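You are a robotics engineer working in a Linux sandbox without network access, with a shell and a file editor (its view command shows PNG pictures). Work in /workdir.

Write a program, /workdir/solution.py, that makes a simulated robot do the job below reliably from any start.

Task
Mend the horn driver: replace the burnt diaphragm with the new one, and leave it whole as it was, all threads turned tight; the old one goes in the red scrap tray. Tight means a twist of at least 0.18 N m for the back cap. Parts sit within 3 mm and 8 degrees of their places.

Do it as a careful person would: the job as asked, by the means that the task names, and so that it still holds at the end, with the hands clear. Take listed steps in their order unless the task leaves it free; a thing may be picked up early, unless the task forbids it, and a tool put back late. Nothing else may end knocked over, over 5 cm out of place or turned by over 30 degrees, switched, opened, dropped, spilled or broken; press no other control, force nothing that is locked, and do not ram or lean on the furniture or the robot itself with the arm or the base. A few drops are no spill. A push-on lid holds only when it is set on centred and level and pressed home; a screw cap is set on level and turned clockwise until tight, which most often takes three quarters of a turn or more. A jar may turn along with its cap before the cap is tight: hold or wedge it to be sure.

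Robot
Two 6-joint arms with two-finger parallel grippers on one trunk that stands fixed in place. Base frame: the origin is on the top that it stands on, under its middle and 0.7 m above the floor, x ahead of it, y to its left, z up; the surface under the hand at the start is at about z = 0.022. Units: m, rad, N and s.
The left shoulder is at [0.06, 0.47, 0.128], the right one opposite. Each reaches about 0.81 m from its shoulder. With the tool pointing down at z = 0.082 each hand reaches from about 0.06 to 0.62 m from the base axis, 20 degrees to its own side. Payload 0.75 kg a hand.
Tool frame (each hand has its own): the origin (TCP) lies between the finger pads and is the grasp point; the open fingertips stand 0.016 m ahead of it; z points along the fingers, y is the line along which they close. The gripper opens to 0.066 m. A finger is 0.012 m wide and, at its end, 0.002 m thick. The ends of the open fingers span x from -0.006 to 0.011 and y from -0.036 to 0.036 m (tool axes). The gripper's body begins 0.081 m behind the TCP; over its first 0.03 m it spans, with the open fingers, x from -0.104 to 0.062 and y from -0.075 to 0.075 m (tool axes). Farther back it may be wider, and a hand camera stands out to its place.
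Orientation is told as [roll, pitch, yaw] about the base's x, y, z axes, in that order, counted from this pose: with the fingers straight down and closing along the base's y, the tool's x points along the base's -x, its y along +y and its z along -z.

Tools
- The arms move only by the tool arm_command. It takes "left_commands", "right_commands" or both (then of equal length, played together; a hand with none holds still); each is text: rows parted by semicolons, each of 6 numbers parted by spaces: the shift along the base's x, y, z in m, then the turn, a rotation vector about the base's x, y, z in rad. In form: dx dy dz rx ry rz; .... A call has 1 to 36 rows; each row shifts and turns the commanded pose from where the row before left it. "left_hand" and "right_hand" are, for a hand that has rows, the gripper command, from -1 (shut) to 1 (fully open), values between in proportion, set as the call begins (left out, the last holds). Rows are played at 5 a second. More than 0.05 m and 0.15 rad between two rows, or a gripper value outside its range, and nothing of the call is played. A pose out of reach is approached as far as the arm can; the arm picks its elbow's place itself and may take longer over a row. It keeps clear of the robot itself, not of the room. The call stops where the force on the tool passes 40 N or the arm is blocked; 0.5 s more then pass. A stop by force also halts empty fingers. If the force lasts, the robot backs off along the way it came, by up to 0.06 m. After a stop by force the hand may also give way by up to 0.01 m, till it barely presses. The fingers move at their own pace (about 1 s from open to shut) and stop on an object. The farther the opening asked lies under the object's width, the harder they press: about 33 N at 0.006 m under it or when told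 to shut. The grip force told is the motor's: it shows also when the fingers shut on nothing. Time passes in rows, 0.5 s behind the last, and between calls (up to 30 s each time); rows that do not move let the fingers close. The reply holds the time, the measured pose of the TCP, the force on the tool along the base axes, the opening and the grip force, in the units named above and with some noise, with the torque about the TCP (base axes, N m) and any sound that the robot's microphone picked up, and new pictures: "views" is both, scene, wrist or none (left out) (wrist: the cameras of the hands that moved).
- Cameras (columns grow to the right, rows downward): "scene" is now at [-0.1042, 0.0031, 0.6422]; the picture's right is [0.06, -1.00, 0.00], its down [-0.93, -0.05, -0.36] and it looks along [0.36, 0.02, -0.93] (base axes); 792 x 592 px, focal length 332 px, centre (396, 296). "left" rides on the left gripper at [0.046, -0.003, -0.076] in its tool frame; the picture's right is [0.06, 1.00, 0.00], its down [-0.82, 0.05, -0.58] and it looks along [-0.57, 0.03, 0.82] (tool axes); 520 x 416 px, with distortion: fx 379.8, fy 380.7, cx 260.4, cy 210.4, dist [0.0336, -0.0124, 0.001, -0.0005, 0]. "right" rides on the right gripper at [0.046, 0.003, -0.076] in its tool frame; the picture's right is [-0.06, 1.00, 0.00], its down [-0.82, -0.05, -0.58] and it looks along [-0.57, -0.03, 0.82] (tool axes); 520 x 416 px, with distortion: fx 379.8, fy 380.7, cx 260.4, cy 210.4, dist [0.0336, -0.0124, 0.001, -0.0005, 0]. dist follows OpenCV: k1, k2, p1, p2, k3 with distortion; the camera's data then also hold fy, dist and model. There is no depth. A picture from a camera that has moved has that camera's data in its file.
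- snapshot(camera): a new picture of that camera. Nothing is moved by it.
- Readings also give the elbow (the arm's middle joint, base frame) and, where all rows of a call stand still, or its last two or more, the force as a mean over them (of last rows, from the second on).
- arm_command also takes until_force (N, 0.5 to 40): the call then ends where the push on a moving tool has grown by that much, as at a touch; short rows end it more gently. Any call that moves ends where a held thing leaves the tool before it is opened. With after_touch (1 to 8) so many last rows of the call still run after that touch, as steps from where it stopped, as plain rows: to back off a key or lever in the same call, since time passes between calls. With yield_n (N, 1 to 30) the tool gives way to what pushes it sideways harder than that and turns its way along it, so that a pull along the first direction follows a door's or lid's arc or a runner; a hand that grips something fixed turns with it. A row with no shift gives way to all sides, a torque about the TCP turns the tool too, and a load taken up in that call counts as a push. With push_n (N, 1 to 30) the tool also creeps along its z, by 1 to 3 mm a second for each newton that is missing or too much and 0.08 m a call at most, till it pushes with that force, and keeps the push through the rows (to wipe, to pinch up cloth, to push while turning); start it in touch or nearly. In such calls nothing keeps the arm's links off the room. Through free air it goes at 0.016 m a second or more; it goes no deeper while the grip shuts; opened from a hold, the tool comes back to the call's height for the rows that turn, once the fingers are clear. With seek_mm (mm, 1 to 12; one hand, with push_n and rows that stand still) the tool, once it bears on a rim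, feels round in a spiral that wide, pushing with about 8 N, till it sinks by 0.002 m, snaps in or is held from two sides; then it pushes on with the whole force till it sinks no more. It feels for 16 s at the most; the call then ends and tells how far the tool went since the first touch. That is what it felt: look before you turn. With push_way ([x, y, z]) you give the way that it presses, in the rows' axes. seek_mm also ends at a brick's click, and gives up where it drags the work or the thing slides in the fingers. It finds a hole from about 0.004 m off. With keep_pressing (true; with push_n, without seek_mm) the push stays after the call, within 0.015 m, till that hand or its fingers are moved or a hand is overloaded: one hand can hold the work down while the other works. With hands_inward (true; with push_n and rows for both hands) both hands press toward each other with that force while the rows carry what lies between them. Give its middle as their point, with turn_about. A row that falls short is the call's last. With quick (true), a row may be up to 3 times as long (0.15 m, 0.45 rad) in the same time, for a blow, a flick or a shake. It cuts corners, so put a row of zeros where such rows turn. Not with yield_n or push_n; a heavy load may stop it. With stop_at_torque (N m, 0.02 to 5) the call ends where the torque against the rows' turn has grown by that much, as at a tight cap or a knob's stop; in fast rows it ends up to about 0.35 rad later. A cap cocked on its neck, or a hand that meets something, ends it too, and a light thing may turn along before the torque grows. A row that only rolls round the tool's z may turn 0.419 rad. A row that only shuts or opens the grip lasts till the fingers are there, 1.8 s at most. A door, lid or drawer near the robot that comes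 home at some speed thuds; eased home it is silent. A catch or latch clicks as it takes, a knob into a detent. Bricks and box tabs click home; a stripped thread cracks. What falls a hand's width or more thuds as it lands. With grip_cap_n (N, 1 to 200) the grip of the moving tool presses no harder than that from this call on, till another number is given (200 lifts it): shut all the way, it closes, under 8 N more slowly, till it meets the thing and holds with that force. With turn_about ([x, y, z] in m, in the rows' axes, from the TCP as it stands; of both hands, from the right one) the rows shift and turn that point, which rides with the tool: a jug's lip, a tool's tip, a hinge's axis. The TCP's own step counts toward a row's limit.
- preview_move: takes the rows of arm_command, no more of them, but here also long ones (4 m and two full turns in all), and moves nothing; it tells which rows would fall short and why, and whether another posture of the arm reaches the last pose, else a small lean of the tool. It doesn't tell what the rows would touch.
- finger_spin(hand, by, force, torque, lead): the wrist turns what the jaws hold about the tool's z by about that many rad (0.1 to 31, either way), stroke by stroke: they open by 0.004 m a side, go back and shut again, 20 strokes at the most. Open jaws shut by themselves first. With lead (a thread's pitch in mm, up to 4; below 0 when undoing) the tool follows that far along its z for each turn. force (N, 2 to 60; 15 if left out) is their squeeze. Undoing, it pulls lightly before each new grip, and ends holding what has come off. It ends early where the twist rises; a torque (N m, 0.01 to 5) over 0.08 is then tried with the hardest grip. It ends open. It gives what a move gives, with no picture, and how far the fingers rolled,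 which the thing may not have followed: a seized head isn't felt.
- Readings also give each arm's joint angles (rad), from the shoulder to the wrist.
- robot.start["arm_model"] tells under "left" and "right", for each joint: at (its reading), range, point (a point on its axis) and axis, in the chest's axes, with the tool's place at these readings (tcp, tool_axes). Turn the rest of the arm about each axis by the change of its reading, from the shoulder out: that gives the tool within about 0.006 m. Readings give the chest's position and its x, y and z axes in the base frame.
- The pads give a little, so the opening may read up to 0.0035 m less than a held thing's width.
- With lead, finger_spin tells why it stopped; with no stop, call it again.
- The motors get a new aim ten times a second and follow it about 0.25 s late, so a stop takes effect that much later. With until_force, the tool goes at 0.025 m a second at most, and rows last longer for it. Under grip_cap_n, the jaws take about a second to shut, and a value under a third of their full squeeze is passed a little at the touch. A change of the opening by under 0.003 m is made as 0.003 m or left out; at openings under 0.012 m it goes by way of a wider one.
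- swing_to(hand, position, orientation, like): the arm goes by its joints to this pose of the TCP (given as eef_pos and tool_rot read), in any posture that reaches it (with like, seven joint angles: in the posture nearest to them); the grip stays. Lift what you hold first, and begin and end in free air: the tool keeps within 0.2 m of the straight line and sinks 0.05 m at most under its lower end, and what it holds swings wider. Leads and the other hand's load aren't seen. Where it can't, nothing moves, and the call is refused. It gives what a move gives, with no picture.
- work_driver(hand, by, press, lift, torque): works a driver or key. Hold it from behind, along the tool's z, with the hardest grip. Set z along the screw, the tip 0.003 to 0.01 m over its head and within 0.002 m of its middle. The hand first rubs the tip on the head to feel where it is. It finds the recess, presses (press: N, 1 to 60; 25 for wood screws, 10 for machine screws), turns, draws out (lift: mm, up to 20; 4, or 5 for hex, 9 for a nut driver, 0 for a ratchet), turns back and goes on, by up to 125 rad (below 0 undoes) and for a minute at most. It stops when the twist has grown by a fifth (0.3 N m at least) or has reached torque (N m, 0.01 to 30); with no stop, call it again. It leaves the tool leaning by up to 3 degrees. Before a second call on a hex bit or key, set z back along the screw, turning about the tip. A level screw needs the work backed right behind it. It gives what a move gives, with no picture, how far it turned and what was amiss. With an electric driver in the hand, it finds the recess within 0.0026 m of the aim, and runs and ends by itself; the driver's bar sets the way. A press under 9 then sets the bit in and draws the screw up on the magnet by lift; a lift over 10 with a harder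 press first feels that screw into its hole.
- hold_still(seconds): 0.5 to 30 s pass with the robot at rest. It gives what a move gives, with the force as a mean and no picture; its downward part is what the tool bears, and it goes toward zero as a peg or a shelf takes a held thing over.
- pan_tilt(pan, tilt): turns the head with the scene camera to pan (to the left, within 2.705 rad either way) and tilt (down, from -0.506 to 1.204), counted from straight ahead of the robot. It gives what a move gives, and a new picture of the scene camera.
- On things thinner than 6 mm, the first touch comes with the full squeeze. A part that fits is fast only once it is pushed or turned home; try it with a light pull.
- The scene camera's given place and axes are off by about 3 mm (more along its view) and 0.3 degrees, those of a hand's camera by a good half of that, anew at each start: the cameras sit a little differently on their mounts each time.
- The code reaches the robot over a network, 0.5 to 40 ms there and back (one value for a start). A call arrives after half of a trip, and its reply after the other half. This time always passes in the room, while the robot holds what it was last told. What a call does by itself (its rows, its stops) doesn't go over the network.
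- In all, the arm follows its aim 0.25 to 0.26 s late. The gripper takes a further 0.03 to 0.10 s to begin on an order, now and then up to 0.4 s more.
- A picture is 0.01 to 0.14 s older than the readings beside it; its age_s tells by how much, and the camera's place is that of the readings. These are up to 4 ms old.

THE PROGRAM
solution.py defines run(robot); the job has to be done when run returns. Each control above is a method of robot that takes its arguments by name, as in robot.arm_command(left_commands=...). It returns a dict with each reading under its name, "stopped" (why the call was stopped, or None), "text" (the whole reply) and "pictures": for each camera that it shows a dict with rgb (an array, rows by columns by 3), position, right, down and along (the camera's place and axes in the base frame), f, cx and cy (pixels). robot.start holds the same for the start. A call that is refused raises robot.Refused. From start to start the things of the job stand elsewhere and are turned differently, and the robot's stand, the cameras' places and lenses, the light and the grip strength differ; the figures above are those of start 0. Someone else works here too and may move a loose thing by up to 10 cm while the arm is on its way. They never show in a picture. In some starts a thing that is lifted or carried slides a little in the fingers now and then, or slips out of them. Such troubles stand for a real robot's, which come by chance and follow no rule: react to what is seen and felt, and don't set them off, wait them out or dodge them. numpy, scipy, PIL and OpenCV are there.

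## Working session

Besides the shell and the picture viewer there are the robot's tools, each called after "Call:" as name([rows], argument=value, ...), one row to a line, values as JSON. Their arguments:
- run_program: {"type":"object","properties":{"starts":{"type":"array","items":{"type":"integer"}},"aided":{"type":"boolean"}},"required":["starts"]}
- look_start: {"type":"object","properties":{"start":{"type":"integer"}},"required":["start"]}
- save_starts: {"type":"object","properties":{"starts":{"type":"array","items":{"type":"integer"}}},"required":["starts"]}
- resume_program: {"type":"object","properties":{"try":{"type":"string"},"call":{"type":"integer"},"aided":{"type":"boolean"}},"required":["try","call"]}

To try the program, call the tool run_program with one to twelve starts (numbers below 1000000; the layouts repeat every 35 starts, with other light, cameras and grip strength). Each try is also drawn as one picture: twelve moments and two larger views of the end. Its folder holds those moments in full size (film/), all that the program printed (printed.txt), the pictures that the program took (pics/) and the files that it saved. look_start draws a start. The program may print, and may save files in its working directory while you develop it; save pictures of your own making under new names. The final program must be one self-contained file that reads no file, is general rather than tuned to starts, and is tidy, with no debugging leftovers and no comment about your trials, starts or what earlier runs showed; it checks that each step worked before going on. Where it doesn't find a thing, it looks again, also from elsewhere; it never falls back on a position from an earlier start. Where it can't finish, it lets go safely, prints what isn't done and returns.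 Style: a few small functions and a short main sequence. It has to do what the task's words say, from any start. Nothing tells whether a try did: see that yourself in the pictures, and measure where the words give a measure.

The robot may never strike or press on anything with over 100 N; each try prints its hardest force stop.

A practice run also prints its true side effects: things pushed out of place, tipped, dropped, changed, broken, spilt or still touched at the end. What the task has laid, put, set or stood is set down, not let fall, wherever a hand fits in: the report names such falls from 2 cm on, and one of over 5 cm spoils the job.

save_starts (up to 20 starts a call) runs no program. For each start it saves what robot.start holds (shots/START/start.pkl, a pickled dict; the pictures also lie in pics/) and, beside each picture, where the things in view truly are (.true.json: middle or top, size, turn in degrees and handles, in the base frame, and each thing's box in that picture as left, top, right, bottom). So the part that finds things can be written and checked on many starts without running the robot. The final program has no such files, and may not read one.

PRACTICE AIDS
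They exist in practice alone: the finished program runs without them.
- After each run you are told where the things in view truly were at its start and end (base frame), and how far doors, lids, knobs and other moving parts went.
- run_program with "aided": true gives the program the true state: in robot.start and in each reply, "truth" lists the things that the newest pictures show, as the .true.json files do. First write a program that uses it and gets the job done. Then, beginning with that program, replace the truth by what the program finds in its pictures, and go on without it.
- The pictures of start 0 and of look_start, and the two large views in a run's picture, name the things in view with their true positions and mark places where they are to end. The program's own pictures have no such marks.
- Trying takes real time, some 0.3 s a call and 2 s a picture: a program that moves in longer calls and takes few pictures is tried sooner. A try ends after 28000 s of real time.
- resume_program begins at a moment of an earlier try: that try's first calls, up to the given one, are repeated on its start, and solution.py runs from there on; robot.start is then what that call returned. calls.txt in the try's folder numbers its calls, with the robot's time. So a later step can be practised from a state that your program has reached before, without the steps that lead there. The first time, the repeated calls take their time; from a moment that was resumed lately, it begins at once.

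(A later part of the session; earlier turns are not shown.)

```bash
cd /workdir; ls; ls src dev; wc -l src/*; cat src/5_job.py
```

```text
dev
pics
runs
shots
solution.py
src
start0
dev:
base0.py
build.sh
c1.py
drop.sh
e1.py
e2.py
e3.py
e4.py
e5.py
e6.py
e7.py
e8.py
ev.sh
exp1.py
exp2.py
exp3.py
f.sh
f1.py
g1.py
g2.py
geo.py
h1.py
j1.py
j2.py
j3.py
keys.py
lib.py
m0.png
m1.png
m1.py
m2.png
margins.py
mont.py
mounts.pkl
plot.py
q1.py
q10.py
q2.py
q3.py
q4.py
q5.py
q6.py
q7.py
q8.py
q9.py
replay.py
s1.py
s2.py
s3.py
s4.py
show.sh
src_016
src_017
src_018
src_021
src_028
sub.py
t1.py
t2.py
t3.py
test_drop.py
test_flip.py
test_tumble.py
turns.py
u1.py
u2.py
u3.py
u4.py
u5.py
u6.py
vis.py
w1.py
w2.py
w3.py
z.png
z2.png

src:
1_vision.py
2_things.py
3_arm.py
4_scene.py
5_job.py
9_debug.py
  225 src/1_vision.py
  170 src/2_things.py
  183 src/3_arm.py
   79 src/4_scene.py
  500 src/5_job.py
   77 src/9_debug.py
 1234 total


# ---------------------------------------------------------------- the job

LEAD = 0.002 / (2 * np.pi)      # the cap's thread, m per rad
STROKE = 5.2                    # what the wrist turns in one grip, rad
CAP_HOME = 0.045                # height of the cap's rim when it is screwed down
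TIGHT = 0.25                    # twist from which on the cap counts as tight, N m
HEAD_POSES = (0.0, 1.2), (0.2, 1.1), (-0.2, 1.1)
REACH = 0.56                    # how far from its shoulder an arm works
TRIES = 8
HAND = hand_points()
TURNS = np.arange(-8, 8) * np.pi / 8


def grip_pose(part, pose, yaw, pitch=0.0, above=0.0):
    """Where the tool takes a part, pitched about the line of the grip; it follows only a clear lean of the part."""
    side, height = part.grip
    base = frame(pose[:3, 3] + (0, 0, above), lean_of(pose) * (norm(lean_of(pose)) > 0.08))
    return base @ upright(z=height - 0.008, yaw=yaw) @ frame(turn=(0, pitch, 0)) @ frame((side, 0, 0.008)) @ DOWN


class Job:
    def __init__(self, robot):
        self.robot = robot
        self.left, self.right = Arm(robot, "left"), Arm(robot, "right")
        self.arm = self.right               # the arm at work; the other one is parked
        self.first_view = self.overview = self.driver = self.tray = self.parts_tray = None
        self.stack = {BURNT, RING, CAP}     # parts that sit on the driver
        self.screwed = True                 # whether the cap is on its thread
        self.lying = {}                     # poses of the loose parts, by name
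        self.part = self.held = None        # the part in hand and its pose in the tool's frame
        self.tried = []                     # poses of the tool that led to no grip
        self.misses = 0                     # searches that found nothing; the next one looks from another side

    # -- what is where

    def seat_of(self, part):
        return self.driver @ upright(z=part.seat)

    def pose_of(self, part):
        return self.seat_of(part) if part in self.stack else self.lying[part.name]

    def others(self, part):
        return [pose for name, pose in self.lying.items() if name != part.name]

    def in_hand(self):
        return self.arm.pose @ self.held

    def on_driver(self, pose, within=0.045):
        return norm(gap(pose, self.driver)[:2]) < within

    def forget(self, part):
        self.stack.discard(part)
        self.lying.pop(part.name, None)

    def note(self, part, pose):
        """Record a part as seen: on its seat, or loose."""
        miss = gap(pose, self.seat_of(part))
        turned = part.period and abs(wrapped(yaw_of(pose) - yaw_of(self.driver), part.period)) > 0.15
        self.forget(part)
        if norm(miss[:2]) < 0.002 and miss[2] < 0.0025 and norm(lean_of(pose)) < 0.06 and not turned:
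            self.stack.add(part)
        else:
            self.lying[part.name] = pose

    def gripping(self, part):
        return abs(self.arm.width - part.width) < 0.004

    def room(self, points, part):
        """How far points are from the things on the bench, but for one part."""
        from_driver = beside(points, self.driver)
        things = [(BACK_ROW - points[..., 0], BACK_HEIGHT),
                  (beside(points, upright()) - 0.05, 1.0),
                  (beside(points, self.driver, PLATE), 0.013), (from_driver - 0.043, 0.044), (from_driver - 0.028, PIN_TOP),
                  (abs(beside(points, self.tray, TRAY_HALF)) - 0.002, TRAY_HEIGHT),
                  (abs(beside(points, self.parts_tray, 0.083)) - 0.003, 0.013),
                  *((beside(points, pose) - CAP.radius, CAP.height) for pose in self.others(part))]
        return np.min([np.maximum(aside, points[..., 2] - height) for aside, height in things], axis=0)

    def merit(self, part, goal):
        """How well the open hand fits in at this pose of the tool."""
        tried = any(norm(gap(goal, pose) * [40, 40, 40, 1, 1, 1]) < 0.7 for pose in self.tried)
        return min(self.room(carried(goal, HAND), part).min(), 0.008) - 0.02 * tried + self.arm.at_ease(goal)

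    def best_grip(self, part, pose):
        """The tool's turn against a part, and its pitch: as usual, or as near to that as there is room."""
        usual = self.arm.work_yaw(pose, part is not CAP) - yaw_of(pose)
        if self.on_driver(pose) and not part.tilt and norm(lean_of(pose)) < 0.25:
            return usual, 0.0
        on_side = 0 < part.tilt < np.pi
        turns = (0, np.pi) if on_side else usual + TURNS

        def merit(grip):
            turn, pitch = grip
            wind_up = 0.6 * (np.cos(turn) if on_side else part.tilt > 0)
            effort = 0.002 * abs(turn - usual * (not on_side)) + 0.02 * abs(pitch - wind_up)
            if part.period:
                at_seat = grip_pose(part, self.seat_of(part), yaw_of(self.driver) + turn)
                effort += 0.004 * (abs(np.sin(turn)) > 0.1) - self.arm.at_ease(at_seat)
            goal = grip_pose(part, pose, yaw_of(pose) + turn, pitch)
            return self.merit(part, goal) - effort - 0.02 * abs(goal[2, 1])

        return max(product(turns, (0, -0.3, 0.3, -0.6, 0.6)[:5 if part.tilt else 3]), key=merit)

    def free_spot(self):
        """A roomy place on the bare bench, beyond the driver if there is one."""
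        bare = distance_transform_edt(np.pad(bare_wood(self.first_view), 1))[1:-1, 1:-1] * CELL
        room = np.min([bare, self.room(bench_at(0), self.part), self.room(bench_at(0.08), self.part) - 0.03], axis=0)
        room[norm(BENCH - self.arm.shoulder, axis=-1) > REACH - 0.015] = -1
        wish = frame(self.driver[:3, 3] + (0.1, 0.03 if self.part is CAP else 0.08 * self.arm.outward, 0))
        return bench_at(0).reshape(-1, 3)[(np.minimum(room, 0.04) - 0.1 * distance_from(wish)).argmax()]

    # -- looking

    def survey(self):
        """Clear the head's view and find the driver and the scrap tray."""
        self.left.park()
        self.right.park()
        for pan, tilt in HEAD_POSES:
            self.overview = View(self.robot.pan_tilt(pan=pan, tilt=tilt)["pictures"]["scene"])
            driver, match = find_driver(self.overview)
            log('scene driver', ps(driver), match)
            if match > 0.5:
                if self.driver is None:
                    self.first_view = self.overview
                    self.parts_tray = find_box(self.overview, GREY, 0.085, 0.013)
                    self.lying[NEW.name] = next(likely_places(likeness(self.overview, NEW), self.parts_tray, [driver]))
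                self.driver, self.tray = driver, find_box(self.overview, RED, TRAY_HALF, TRAY_HEIGHT)
                return
        raise Trouble("the driver is nowhere to be seen")

    def use(self, arm):
        (self.right if arm is self.left else self.left).park()
        self.arm = arm
        return arm

    def arm_for(self, pose):
        return self.use(self.right if norm(pose[:2, 3] - self.right.shoulder) < REACH else self.left)

    def past_hand(self, view):
        """The view with the part in hand masked out."""
        if not self.part:
            return view
        return view.without(carried(self.in_hand(), cylinder(self.part.radius + 0.001, 0, self.part.wall)))

    def see_driver(self, first=False):
        """Take a wrist picture and correct the arm's readings by the driver in it."""
        view = self.arm.look()
        top = (0.031, 0.082) if CAP in self.stack else (0.025, 0.054 + 0.01 * len(self.stack))
        seen, match = fit_driver(self.past_hand(view), self.driver, 0.025 if first else 0.005, top, 0.1 if first else 0.003)
        if match < 0.5:
            raise Trouble("the driver is not where it was")
        self.arm.correct(seen, self.driver)
        view.pose = self.driver @ inv(seen) @ view.pose
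        return view

    def over_driver(self):
        self.arm.go_over(upright(*self.driver[:2, 3], 0.165, self.arm.easy_yaw(self.driver)) @ DOWN, 0.16)
        return self.see_driver(first=True)

    def see(self, view, part, pose, reach=0.004, **slack):
        pose, match = fit_part(view, part, pose, reach, **slack)
        if match < 0.55:
            raise Trouble(f"the {part.name} is not where it should be")
        return pose

    def check_hold(self, view):
        """Learn how the part sits in the fingers now."""
        if not self.gripping(self.part):
            raise Trouble(f"the {self.part.name} has slipped out")
        pose, match = fit_part(view, self.part, self.in_hand(), 0.006, tilt=0.04)
        if match < 0.65:
            pose = next(fits_askew(view, self.part, self.in_hand(), 0.008), pose if match > 0.55 else None)
        if pose is None:
            raise Trouble(f"the {self.part.name} sits badly in the fingers")
        self.held = inv(self.arm.pose) @ pose

    def sightings(self, part, place):
        """Look down on a place from the wrist; gives the ways and poses in which the part may lie there."""
        arm, on_driver = self.arm_for(place), self.on_driver(place)
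        guess = self.seat_of(part) if on_driver else upright(*place[:2, 3], 0.002, yaw_of(place))
        yaw = arm.easy_yaw(guess) if self.misses % 2 else arm.work_yaw(guess)
        arm.go_over(upright(*guess[:2, 3], 0.15 + 0.03 * on_driver, yaw) @ frame((-0.035, 0, 0)) @ DOWN, 0.16)
        view = self.see_driver(first=True) if on_driver else arm.look()
        for pose in fits_askew(view, part, guess, 0.035):
            yield FLIPPED if part is NEW and not face_up(view, pose) else part, pose
        if not on_driver:
            yield from fits_tumbled(view, part, guess, 0.035)

    def find(self, part):
        """Look for a part where it was last, then wherever the head sees its like; tells how it lies."""
        last, others = self.pose_of(part), self.others(part)
        score = likeness(self.overview, part) - 0.8 * likeness(self.first_view, part)
        for place in (last, *likely_places(score, last, [self.driver, *others]), self.driver):
            for found, pose in self.sightings(part, placed(last, place[:3, 3])):
                buried = self.on_driver(pose, 0.01) and pose[2, 3] < part.seat - part.height / 3
                if not buried and all(norm(gap(pose, other)[:2]) > 0.02 for other in others):
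                    self.forget(part)
                    self.note(found, pose)
                    return found
        self.misses += 1
        raise Trouble(f"the {part.name} is nowhere to be seen")

    # -- taking and setting down

    def reach_for(self, part):
        """Bring the open fingers round a part by sight; tells the part's pose."""
        pose = self.pose_of(part)
        arm, on_driver = self.arm_for(pose), self.on_driver(pose)

        def look_from(above, reach):
            goal = grip_pose(part, pose, yaw_of(pose) + turn, pitch, above)
            arm.go_over(goal, 0.15) if above else arm.settle(goal)
            view = self.see_driver(first=reach > 0.01) if on_driver else arm.look()
            if part in self.stack:
                self.see(view, part, pose)
            else:
                self.lying[part.name] = self.see(view, part, pose, reach, depth=0.01, tilt=0.04)
            return self.pose_of(part)

        clear = part.height - part.grip[1] + 0.029
        for _ in range(3):
            planned, (turn, pitch) = pose, self.best_grip(part, pose)
            log('   GRIP', round(wrapped(yaw_of(pose) + turn), 2), round(wrapped(turn), 2), pitch, round(self.merit(part, grip_pose(part, pose, yaw_of(pose) + turn, pitch)), 4))
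            pose = look_from(clear + 0.04, 0.025)
            if norm(gap(pose, planned)[:2]) < 0.006 and abs(gap(pose, planned)[5]) < 0.2:
                break
        self.tried.append(grip_pose(part, pose, yaw_of(pose) + turn, pitch))
        for above in (clear, clear) if part.tilt else (clear, 0):
            pose = look_from(above, 0.004)
        arm.settle(grip_pose(part, pose, yaw_of(pose) + turn, pitch))
        return pose

    def take(self, part, pose):
        self.arm.grip(GRIP)
        if not self.gripping(part):
            raise Trouble(f"missed the {part.name}")
        self.forget(part)
        self.part, self.held, self.tried = part, inv(self.arm.pose) @ pose, []

    def pick(self, part):
        """Grip a part and lift it clear; on the driver, a light pull first tells whether it is free."""
        if part is CAP and self.screwed:
            self.unscrew()
        pose = self.reach_for(part)
        self.take(part, pose)
        for height in (0.008, PIN_TOP + 0.007 - pose[2, 3]) if self.on_driver(pose) else (0.03,):
            self.arm.lift(height)
            if self.arm.load > 10:
                self.screwed = part is CAP and self.on_driver(pose)
                self.let_go(pose)
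                raise Trouble(f"the {part.name} is stuck")
        if not part.tilt:
            self.check_hold(self.arm.look())

    def carry(self, place):
        """Bring the part in hand, level, to just above a place, turned so that the hand has room there."""
        usual = self.arm.work_yaw(frame(place)) + yaw_of(self.in_hand()) - self.arm.yaw()
        yaw = max(usual + TURNS, key=lambda yaw: self.merit(self.part, upright(*place, yaw) @ inv(self.held)) - 0.002 * abs(yaw - usual))
        goal = upright(*place, yaw) @ inv(self.held)
        log('   CARRY', mm(place), round(yaw_of(goal), 2), round(self.merit(self.part, goal), 4))
        self.arm.go_over(frame((0, 0, 0.03)) @ goal, PIN_TOP + 0.018 + goal[2, 3] - place[2])

    def lower(self, pose, pace=0.005):
        self.arm.move(frame((0, 0, -0.001)) @ pose @ inv(self.held), pace)

    def let_go(self, pose):
        """Lower the part in hand to this pose, open and rise."""
        self.lower(pose)
        self.arm.grip(min(self.part.width + 0.014, OPEN))
        self.lying[self.part.name], self.part = pose, None
        self.arm.lift(0.035)
        self.arm.grip(OPEN)

    def set_down(self, part, place):
        self.let_go(upright(*place, yaw_of(self.in_hand())))
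        self.lying[part.name] = self.see(self.arm.look(), part, self.lying[part.name], 0.01, depth=0.01, tilt=0.04)

    def set_aside(self, part):
        self.pick(part)
        spot = self.free_spot()
        self.carry(spot)
        self.check_hold(self.arm.look())
        self.set_down(part, spot)

    def scrap(self, part):
        self.pick(part)
        self.carry(carried(self.tray, (0, 0, TRAY_FLOOR)))
        view = self.arm.look()
        self.check_hold(view)
        tray, match = fit_tray(self.past_hand(view), self.tray)
        log('   TRAY', match, mm(gap(tray, self.tray)))
        if match < 0.7:
            raise Trouble("the scrap tray is not where it was")
        self.set_down(part, carried(tray, (0, 0, TRAY_FLOOR)))

    # -- putting together

    def line_up(self, target):
        """Hold the part just above the pins, straight over its seat."""
        hover = placed(target, (*target[:2, 3], PIN_TOP + 0.006))
        for _ in range(5):
            self.arm.settle(hover @ inv(self.held))
            self.check_hold(self.see_driver())
            miss = gap(hover, self.in_hand())
            log('   LINEUP', mm(miss))
            if norm(miss[:2]) < 0.0008 and abs(miss[5]) < 0.02:
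                return

    def slide_on(self, target):
        """Lower the part onto its seat; tells whether it got past the tips of the pins."""
        for _ in range(2):
            self.lower(target, 0.003)
            self.check_hold(self.see_driver())
            height = self.in_hand()[2, 3]
            log('   DOWN', mm(gap(target, self.in_hand())))
            if not target[2, 3] + 0.002 < height < PIN_TOP - 0.002:
                break
        return height < PIN_TOP - 0.002

    def seat(self, part):
        self.pick(part)
        arm = self.arm
        turn = yaw_of(self.driver) if part.period else arm.work_yaw(self.driver) + yaw_of(self.in_hand()) - arm.yaw()
        target = upright(*self.driver[:2, 3], part.seat, turn)
        arm.go_over(upright(*self.driver[:2, 3], 0.1, turn) @ inv(self.held), 0.12)
        self.check_hold(self.see_driver(first=True))
        for _ in range(4):
            self.line_up(target)
            if self.slide_on(target):
                break
            arm.lift(0.012)
        else:
            raise Trouble(f"the {part.name} does not go on")
        self.part = None
        self.stack.add(part)
        arm.grip(OPEN)
        arm.lift(0.025)
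        pose = self.see(self.see_driver(), part, target, tilt=0.05)
        log('   SEATED', mm(gap(target, pose)))
        self.note(part, pose)
        if part not in self.stack:
            raise Trouble(f"the {part.name} does not sit right")

    # -- the thread

    def cap_height(self, guess):
        return self.see(self.see_driver(), CAP, self.driver @ upright(z=guess))[2, 3]

    def over_cap(self, wrist):
        """Bring the open fingers over the cap with the wrist wound up; tells the yaw and the height of the cap's rim."""
        arm = self.use(self.right)
        height = self.see(self.over_driver(), CAP, self.driver @ upright(z=(CAP_HOME + CAP.seat) / 2))[2, 3]
        arm.roll(wrist)
        yaw = arm.yaw()
        arm.settle(grip_pose(CAP, self.driver @ upright(z=height), yaw, above=0.025), 3)
        return yaw, height

    def take_cap(self, yaw, height):
        """Grip the cap on the driver's axis; tells the height of its rim."""
        height = self.cap_height(height)
        self.arm.settle(grip_pose(CAP, self.driver @ upright(z=height), yaw))
        self.arm.grip(GRIP)
        if not self.gripping(CAP):
            raise Trouble("missed the back cap")
        log('   CAP', height)
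        return height

    def unscrew(self):
        """Turn the cap, stroke by stroke, until its height tells that the thread has run out."""
        arm = self.use(self.right)
        yaw, height = self.over_cap(-STROKE / 2)
        for _ in range(8):
            height = self.take_cap(yaw, height)
            to_go = (CAP.seat - height) / LEAD
            arm.roll(np.clip(to_go + 2, 1, STROKE))
            arm.grip(OPEN)
            if to_go < STROKE - 1:
                self.screwed = False
                return arm.lift(0.02)
            arm.roll(-STROKE)
        raise Trouble("the back cap does not come loose")

    def tighten_stroke(self, free):
        """One stroke, fast for the angle that is surely free and then feeling for the stop; tells whether it came."""
        arm = self.arm
        arm.bear(0.002)
        if free > 0.3:
            arm.roll(-free, -free * LEAD, stop_at_torque=0.3)
        for _ in range(70):
            if arm.torque > TIGHT or arm.wrist(arm.pose) < 0.15 - STROKE / 2:
                break
            arm.roll(-0.12 if arm.torque < TIGHT / 2 else -0.05)
        tight = arm.torque > TIGHT
        if tight and arm.torque < TIGHT + 0.15:
            arm.roll(-0.06)
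        arm.bear(0)
        arm.grip(OPEN)
        return tight

    def screw_on(self, cap):
        if not self.screwed:
            self.seat(cap)
        yaw, height = self.over_cap(STROKE / 2)
        for _ in range(7):
            height = self.take_cap(yaw, height)
            self.screwed = height < CAP.seat - 0.001
            if self.tighten_stroke(min((height - CAP_HOME) / LEAD - 1.5, STROKE)):
                if self.cap_height(height) < CAP_HOME + 0.0015:
                    return
                break
            self.arm.roll(STROKE / 2 - self.arm.wrist(self.arm.pose))
        self.set_aside(cap)
        raise Trouble("the back cap does not screw down")

    # -- when something goes wrong

    def turn_up(self, part, upright_part):
        """Lean the tool with a tumbled part and set it down as near to upright as there is room; from its rim it settles."""
        self.pick(part)
        arm, spot = self.arm, frame(self.free_spot())
        if part.tilt == np.pi:
            self.held = self.held @ upright(yaw=arm.yaw() - yaw_of(self.in_hand()))

        def goal(tilt, yaw):
            roll_back = 0.025 * tilt * (tilt < 1)
            middle = spot @ upright(yaw=yaw) @ frame((roll_back, 0, tumbled(upright_part, tilt).middle), (0, tilt - part.tilt, 0))
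            return middle @ upright(z=-part.middle) @ inv(self.held)

        def merit(way):
            return self.merit(part, goal(*way)) - 0.01 * way[0] + (carried(goal(*way), HAND[HAND[:, 2] < -0.02])[:, 2].min() > 0.01)

        sideways = arm.easy_yaw(spot) + TURNS[abs(np.sin(TURNS)) > 0.5]
        tilts = (0.3, 0.55) if upright_part is CAP else (0.55, 0.9)
        way = max(product((*tilts, np.pi / 2, part.tilt), sideways), key=merit)
        log('   TURN', mm(spot[:2, 3]), np.round(way, 2), merit(way))
        arm.go_over(frame((0, 0, 0.01)) @ goal(*way), 0.14)
        self.let_go(goal(*way) @ self.held)
        self.lying[part.name] = spot @ upright(yaw=way[1])

    def regain(self, part):
        """Find a part again after a mishap, and stand it up if it has tumbled."""
        for _ in range(6):
            self.survey()
            self.arm_for(self.pose_of(part))
            self.over_driver()
            found = self.find(part)
            if found is part:
                return
            self.turn_up(found, part)
        raise Trouble(f"the {part.name} does not come upright")

    def free_hand(self):
        """Empty the hand: a part that is still in it is set down on the bench."""
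        if self.part and self.gripping(self.part):
            spot = self.free_spot()
            self.carry(spot)
            self.let_go(upright(*spot, yaw_of(self.in_hand())))
        elif self.part:
            self.lying[self.part.name], self.part = self.in_hand(), None
        self.arm.grip(OPEN)

    def attempt(self, step, part):
        """Do a step; after a mishap, take stock and try again. Tells whether it was done."""
        for again in range(TRIES):
            try:
                if self.driver is None:
                    self.survey()
                elif again:
                    self.free_hand()
                    self.regain(part)
                step(part)
                return True
            except Trouble as trouble:
                print(f"{part.name}: {trouble}")
                log('!! TROUBLE', trouble)
        return False

    def clear_hands(self):
        for step in (self.free_hand, self.left.park, self.right.park):
            try:
                step()
            except Trouble as trouble:
                print(f"While clearing the hands: {trouble}")


def run(robot):
    job = Job(robot)
    steps = [("take the back cap off", job.set_aside, CAP),
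             ("take the clamp ring off", job.set_aside, RING),
             ("put the burnt diaphragm in the scrap tray", job.scrap, BURNT),
             ("fit the new diaphragm", job.seat, NEW),
             ("put the clamp ring back", job.seat, RING),
             ("screw the back cap on tight", job.screw_on, CAP)]
    while steps and job.attempt(*steps[0][1:]):
        print("Done:", steps.pop(0)[0])
    job.clear_hands()
    for name, _, _ in steps:
        print("Not done:", name)
```

```bash
cd /workdir; cat src/3_arm.py; cat src/9_debug.py; cat dev/build.sh
```

```text
# ---------------------------------------------------------------- the arms

JOINTS = [0, 1, 3, 4, 5, 6]
FRICTION = np.array([2, 16, 6, 1.5, 3, 1]) / 1000           # how far each joint trails its aim, rad
SCATTER = np.array([0.3, 1.2, 0.7, 0.6, 0.6, 0.15]) / 1000  # error that moving a sticky joint brings, m
WEIGHTS = np.array([1, 1, 0.7, 0.06, 0.06, 0.03])           # what errors of shift and turn count for
OPEN, GRIP = 0.066, 0.03
STILL = np.zeros(6)


def split(twist, pace):
    count = int(min(32, 1 + max(norm(twist[:3]) / pace, norm(twist[3:]) / 0.13)))
    return [twist / count] * count


class Arm:
    """One arm. `reading` is the tool's pose by the motors, `pose` the same as corrected by its camera."""

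    def __init__(self, robot, side):
        self.robot, self.side = robot, side
        self.model = robot.start["arm_model"][side]
        self.shoulder, self.outward = np.array(self.model["point"][0][:2]), 1 if side == "left" else -1
        self.axis, self.bearing, self.aim = DOWN[:3, 2], 0, np.zeros(3)
        self.offset, self.skew = np.zeros(3), np.eye(4)
        self.mount, self.mount_match = np.zeros(3), 0
        self.read(robot.start)

    def read(self, reply):
        turn = Rotation.from_euler("xyz", reply[self.side + "_tool_rot"]).as_rotvec()
        self.reading = frame(reply[self.side + "_eef_pos"], turn) @ DOWN
        self.angles = np.array(reply[self.side + "_joint angles"])
        self.width = reply[self.side + "_gripper_width"]
        self.load = -reply[self.side + "_contact_force"][2]
        self.torque = reply[self.side + "_moment"][2]

    @property
    def pose(self):
        return placed(self.skew @ self.reading, self.reading[:3, 3] + self.offset)

    def correct(self, seen, true):
        """Learn the readings' error from a thing whose true pose is known."""
        pose = true @ inv(seen) @ self.pose
        self.offset, self.skew = pose[:3, 3] - self.reading[:3, 3], placed(pose @ inv(self.reading), 0)

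    def twist_to(self, goal):
        return gap(placed(self.skew.T @ goal, goal[:3, 3] - self.offset), self.reading)

    def send(self, rows, opening=None, **options):
        if opening is not None:
            options[self.side + "_hand"] = 2 * opening / OPEN - 1
        options[self.side + "_commands"] = "; ".join(" ".join(f"{v:.5f}" for v in row) for row in rows)
        try:
            reply = self.robot.arm_command(**options)
        except self.robot.Refused as refusal:
            raise Trouble(refusal)
        self.read(reply)
        for row in rows:
            self.aim, self.axis = self.aim + row[:3], Rotation.from_rotvec(row[3:]).apply(self.axis)
        if reply["stopped"]:
            self.axis, self.bearing = self.reading[:3, 2], 0
            if "stop_at_torque" not in options:
                raise Trouble(reply["stopped"])

    def jacobian(self):
        pose, axes, points = np.eye(4), [], []
        for j in JOINTS:
            axes.append(pose[:3, :3] @ self.model["axis"][j])
            points.append(carried(pose, self.model["point"][j]))
            pose = frame(points[-1], axes[-1] * (self.angles[j] - self.model["at"][j])) @ frame(-points[-1]) @ pose
        return np.vstack([np.cross(axes, carried(pose, self.model["tcp"]) - points).T, np.transpose(axes)])

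    def plan(self, goal):
        """Joint steps toward a pose, leaving out joints that would add more error than they take away."""
        effect, miss = WEIGHTS[:, None] * self.jacobian(), WEIGHTS * self.twist_to(goal)
        plans = [np.linalg.lstsq(effect * used, miss, rcond=None)[0] * used for used in product((0, 1), repeat=6)]
        return min(plans, key=lambda steps: norm(effect @ steps - miss) ** 2 + norm(SCATTER[steps != 0]) ** 2)

    def lead(self, steps):
        """How far the aim must run ahead before these joints follow."""
        return self.jacobian() @ (np.sign(steps) * FRICTION)

    def travel(self, goal):
        """A long straight move. Every move leaves the joints unstrained, so that they don't creep later."""
        turn = self.wrist(goal) - self.wrist(self.pose)
        if abs(turn) > 2:
            self.roll(turn)
        twist = self.twist_to(goal)
        self.send(split(twist, 0.025))
        self.send([-self.jacobian() @ np.clip(np.linalg.solve(self.jacobian(), twist) / 2, -FRICTION, FRICTION)])

    def move(self, goal, pace=0.005):
        """A short straight move with the joints' friction taken up."""
        steps = self.plan(goal)
        self.send([self.lead(steps), *split(self.jacobian() @ steps, pace), STILL, -self.lead(steps)])

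    def settle(self, goal, tries=6):
        """Move, and correct by the readings for as long as that helps; ease off where the hand meets something."""
        self.aim = self.reading[:3, 3]
        for _ in range(tries):
            if self.plan(goal)[:5].any() or abs(self.twist_to(goal)[5]) > 0.01:
                self.move(goal)
            lag = self.aim - self.reading[:3, 3]
            log('   lag', mm(lag)) if norm(lag) > 0.009 else 0
            if norm(lag) > 0.016 or self.load < -12:
                self.send(split(np.r_[-lag, 0, 0, 0], 0.01))
                if norm(self.twist_to(goal)[:3]) > 0.0035:
                    raise Trouble("the hand is blocked")
                return

    def roll(self, angle, rise=0.0, pace=0.4, **options):
        """Turn about the wrist's own axis, anticlockwise as seen from above."""
        count = int(abs(angle) / pace) + 1
        self.send([np.r_[-self.axis * rise, -self.axis * angle] / count] * count + [STILL], **options)

    def bear(self, depth):
        """Press down by aiming this far below where the tool rests, with the joints' friction taken up."""
        shift, self.bearing = np.array([0, 0, self.bearing - depth, 0, 0, 0]), depth
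        self.send([shift + self.lead(np.linalg.solve(self.jacobian(), shift))])

    def grip(self, opening):
        self.send([STILL] * 4, opening)

    def yaw(self):
        return yaw_of(self.pose)

    def easy_yaw(self, pose):
        """The yaw at which the wrist is in the middle of its range."""
        x, y = pose[:2, 3] - self.shoulder
        return np.arctan2(y, x)

    def wrist(self, pose):
        return wrapped(yaw_of(pose) - self.easy_yaw(pose))

    def at_ease(self, pose):
        """Whether the arm reaches a pose with the wrist neither straight nor near a stop."""
        shoulder, elbow, wrist = np.array(self.model["point"])[[1, 3, 5]]
        x, y, z = carried(pose, (0, 0, -norm(self.model["tcp"] - wrist))) - shoulder - self.robot.start["chest position"]
        stretch = norm((x, y, z)) / (norm(elbow - shoulder) + norm(wrist - elbow))
        droop = np.arccos(min(stretch, 1)) - np.arctan2(z, np.hypot(x, y))
        bend = np.arccos(frame(turn=(0, 0, np.arctan2(y, x)))[:3, :3] @ (np.cos(droop), 0, -np.sin(droop)) @ pose[:3, 2])
        return stretch < 0.965 and 0.45 < bend < 2 and abs(self.wrist(pose)) < 2.8

    def work_yaw(self, pose, along=False):
        """A yaw that keeps the gripper's long side toward the robot; along: closing along the pose's y."""
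        yaw = self.easy_yaw(pose) - self.outward
        return yaw + wrapped(yaw_of(pose) - yaw, np.pi) if along else yaw

    def lift(self, height):
        self.move(frame((0, 0, height)) @ self.pose)

    def go_over(self, goal, height):
        """Reach a pose from above, crossing the bench with the TCP at this height or higher."""
        at_the_back = max(goal[0, 3], self.pose[0, 3]) > BACK_ROW - 0.055
        height = max(height, goal[2, 3], (BACK_HEIGHT + 0.04) * at_the_back)
        if norm(gap(goal, self.pose)[:2]) > 0.02 or norm(gap(goal, self.pose)[3:]) > 0.25:
            if self.pose[2, 3] < height - 0.01:
                self.lift(height - self.pose[2, 3])
            self.travel(placed(goal, (*goal[:2, 3], height)))
        if norm(gap(goal, self.pose)[:3]) > 0.04:
            self.travel(frame((0, 0, 0.01)) @ goal)
        self.settle(goal, 3)

    def park(self):
        """Up and to the side, out of the head's view of the bench."""
        goal = upright(0.17, 0.26 * self.outward, 0.26, -self.outward * np.pi / 2) @ DOWN
        if norm(gap(goal, self.pose)[:3]) > 0.03:
            clear = 0.26 if self.pose[0, 3] > BACK_ROW else 0.16
            if self.pose[2, 3] < clear - 0.01:
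                self.lift(clear - self.pose[2, 3])
            self.travel(goal)

    def look(self):
        """A wrist picture with the fingers masked; their outline tells how the camera sits on its mount."""
        view = View(self.robot.snapshot(camera=self.side)["pictures"][self.side])
        if self.mount_match < 0.9 and self.width > OPEN - 0.001:
            edges = finger_edges(self.width)
            seen, match = fit(view, edges, slid_to_match(view, edges, self.reading, 0.007), [0.004] * 3 + [0] * 3, (10, 6, 3, 2))
            if match > self.mount_match:
                self.mount, self.mount_match = (inv(seen) @ self.reading)[:3, 3], match
        view.pose = self.pose @ frame(self.mount) @ inv(self.reading) @ view.pose
        return view.without(*(carried(self.pose, hull) for hull in finger_hulls(self.width)))


# ================================================================ debugging harness (not part of the final program)
import pickle as _pk, time as _time
np.set_printoptions(suppress=True, linewidth=220, precision=4)
_S = dict(n=0, k=0, t=0, view=None, im=None, rec=[], truth={})
_f = None
def log(*a):
    global _f
    if _f is None: _f = open('log.txt', 'w')
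    print(*a, file=_f, flush=True)
def mm(v): return '[' + ' '.join(f'{1e3*x:.1f}' for x in v) + ']'
def ps(T): return mm(T[:3, 3]) + ' tilt' + mm(T[:2, 2] * np.sign(T[2, 2])) + f' yaw {yaw_of(T):.3f}'
class _Robot:
    def __init__(s, r): s.r = r; s.start = r.start; s.Refused = r.Refused
    def __getattr__(s, name):
        def call(**kw):
            o = getattr(s.r, name)(**kw); _S['n'] += 1; _S['t'] = o.get('clock', _S['t'])
            _S['rec'].append((_S['n'], name, kw, {k: v for k, v in o.items() if k not in ('pictures', 'truth')}))
            extra = [t for t in o['text'].split('\n') if not t.startswith(('left_', 'right_', 'chest', 'head pan', 'clock', 'left joints', 'right joints', 'truth'))]
            if name == 'arm_command':
                h = 'left' if 'left_commands' in kw else 'right'
                rows = np.array([r.split() for r in kw[h + '_commands'].split(';')], float); z = (Rotation.from_euler('xyz', o[h + '_tool_rot']).as_matrix() @ DOWN[:3, :3])[:2, 2]
                log(f"{_S['n']} {_S['t']:.0f}s {h[0]} d{mm(rows.sum(0))}", *[f'{k[-4:]}={v:.2f}' for k, v in kw.items() if 'commands' not in k], '->', mm(o[h + '_eef_pos']), mm(-z), o[h + '_tool_rot'][2],
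                    'F', *o[h + '_contact_force'], 'Mz', o[h + '_moment'][2], 'w', o[h + '_gripper_width'], o[h + '_grip_force'], o['stopped'] or '', *extra)
            elif name != 'snapshot': log(_S['n'], name, kw, o['stopped'], *extra)
            if isinstance(o.get('truth'), list):
                for t in o['truth']:
                    if any(k in t['name'] for k in ('diaphragm', 'back cap', 'clamp', 'magnet')):
                        v = (t.get('centre'), t.get('yaw'), t.get('tilt'))
                        if _S['truth'].get(t['name']) != v: _S['truth'][t['name']] = v; log('      T', t['name'], *v)
            return o
        return call
_view_init = View.__init__
def _vi(self, picture):
    _view_init(self, picture); self.pic = picture; self.n = _S['n']; self.raw = picture['rgb']; self.drawn = [None]
View.__init__ = _vi
_fit = fit
def fit(view, edges, pose, slack, reaches=(8, 5, 3, 2)):
    out, q = _fit(view, edges, pose, slack, reaches)
    if view.drawn[0] is None: view.drawn[0] = np.ascontiguousarray((255 * (view.raw[:, :, ::-1] / 255) ** .7).astype(np.uint8))
    at = edge_pixels(view, edges, out)[0]; hid = sample(view.hidden, at, 1) > 0
    for u, h in zip(np.round(at).astype(int), hid):
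        if not h and 0 <= u[0] < view.drawn[0].shape[1] and 0 <= u[1] < view.drawn[0].shape[0]: view.drawn[0][u[1], u[0]] = (0, 255, 0)
    cv2.imwrite(f'fit{view.n:03d}.png', view.drawn[0])
    return out, q
_fp, _fd = fit_part, fit_driver
def fit_part(view, part, pose, *a, **k):
    out, q = _fp(view, part, pose, *a, **k); log(f'   {view.n} see {part.name}{part.tilt or ""} q {q:.2f}', ps(out), 'moved', mm(gap(out, pose)[:3]))
    _pk.dump((part.name + str(part.tilt or ''), view.pic, view.pose, np.packbits(view.hidden), pose, a, k, out, q), open(f'see{view.n:03d}_{part.name[:3]}.pkl', 'wb')); return out, q
def fit_driver(view, pose, *a, **k):
    out, q = _fd(view, pose, *a, **k); log(f'   {view.n} see driver q {q:.2f}', ps(out), 'moved', mm(gap(out, pose)[:3]))
    _pk.dump(('driver', view.pic, view.pose, np.packbits(view.hidden), pose, a, k, out, q), open(f'see{view.n:03d}_dri.pkl', 'wb')); return out, q
def _trace(cls, name):
    f = getattr(cls, name)
    def g(self, *a, **k):
        log('##', name, *[(x.name + f' {x.tilt:.2f}' * (x.tilt > 0) if hasattr(x, 'name') else None) or (mm(x[:3, 3]) if np.ndim(x) == 2 else x) for x in a])
        return f(self, *a, **k)
    g.__name__ = name
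    setattr(cls, name, g)
if 'Job' in globals():
    for _n in ('survey', 'unscrew', 'pick', 'set_aside', 'scrap', 'seat', 'screw_on', 'free_hand', 'find', 'sightings', 'tighten_stroke', 'turn_up', 'regain'):
        if hasattr(Job, _n): _trace(Job, _n)
_settle = Arm.settle
def _st(self, goal, tries=6):
    _settle(self, goal, tries); log('   miss', mm(gap(goal, self.pose)), 'at', mm(self.pose[:3, 3]))
Arm.settle = _st
_survey = Job.survey
def _su(self):
    try: _survey(self)
    finally:
        if self.overview is not None: _pk.dump(self.overview.pic, open(f"scene{_S['n']:03d}.pkl", 'wb'))
Job.survey = _su
_run = run
def run(robot):
    try: _run(_Robot(robot))
    finally: _pk.dump((robot.start['arm_model'], _S['rec']), open('rec.pkl', 'wb'))
cd /workdir; cat src/[1-5]_*.py src/9_debug.py > solution.py; python -c "import solution"
```

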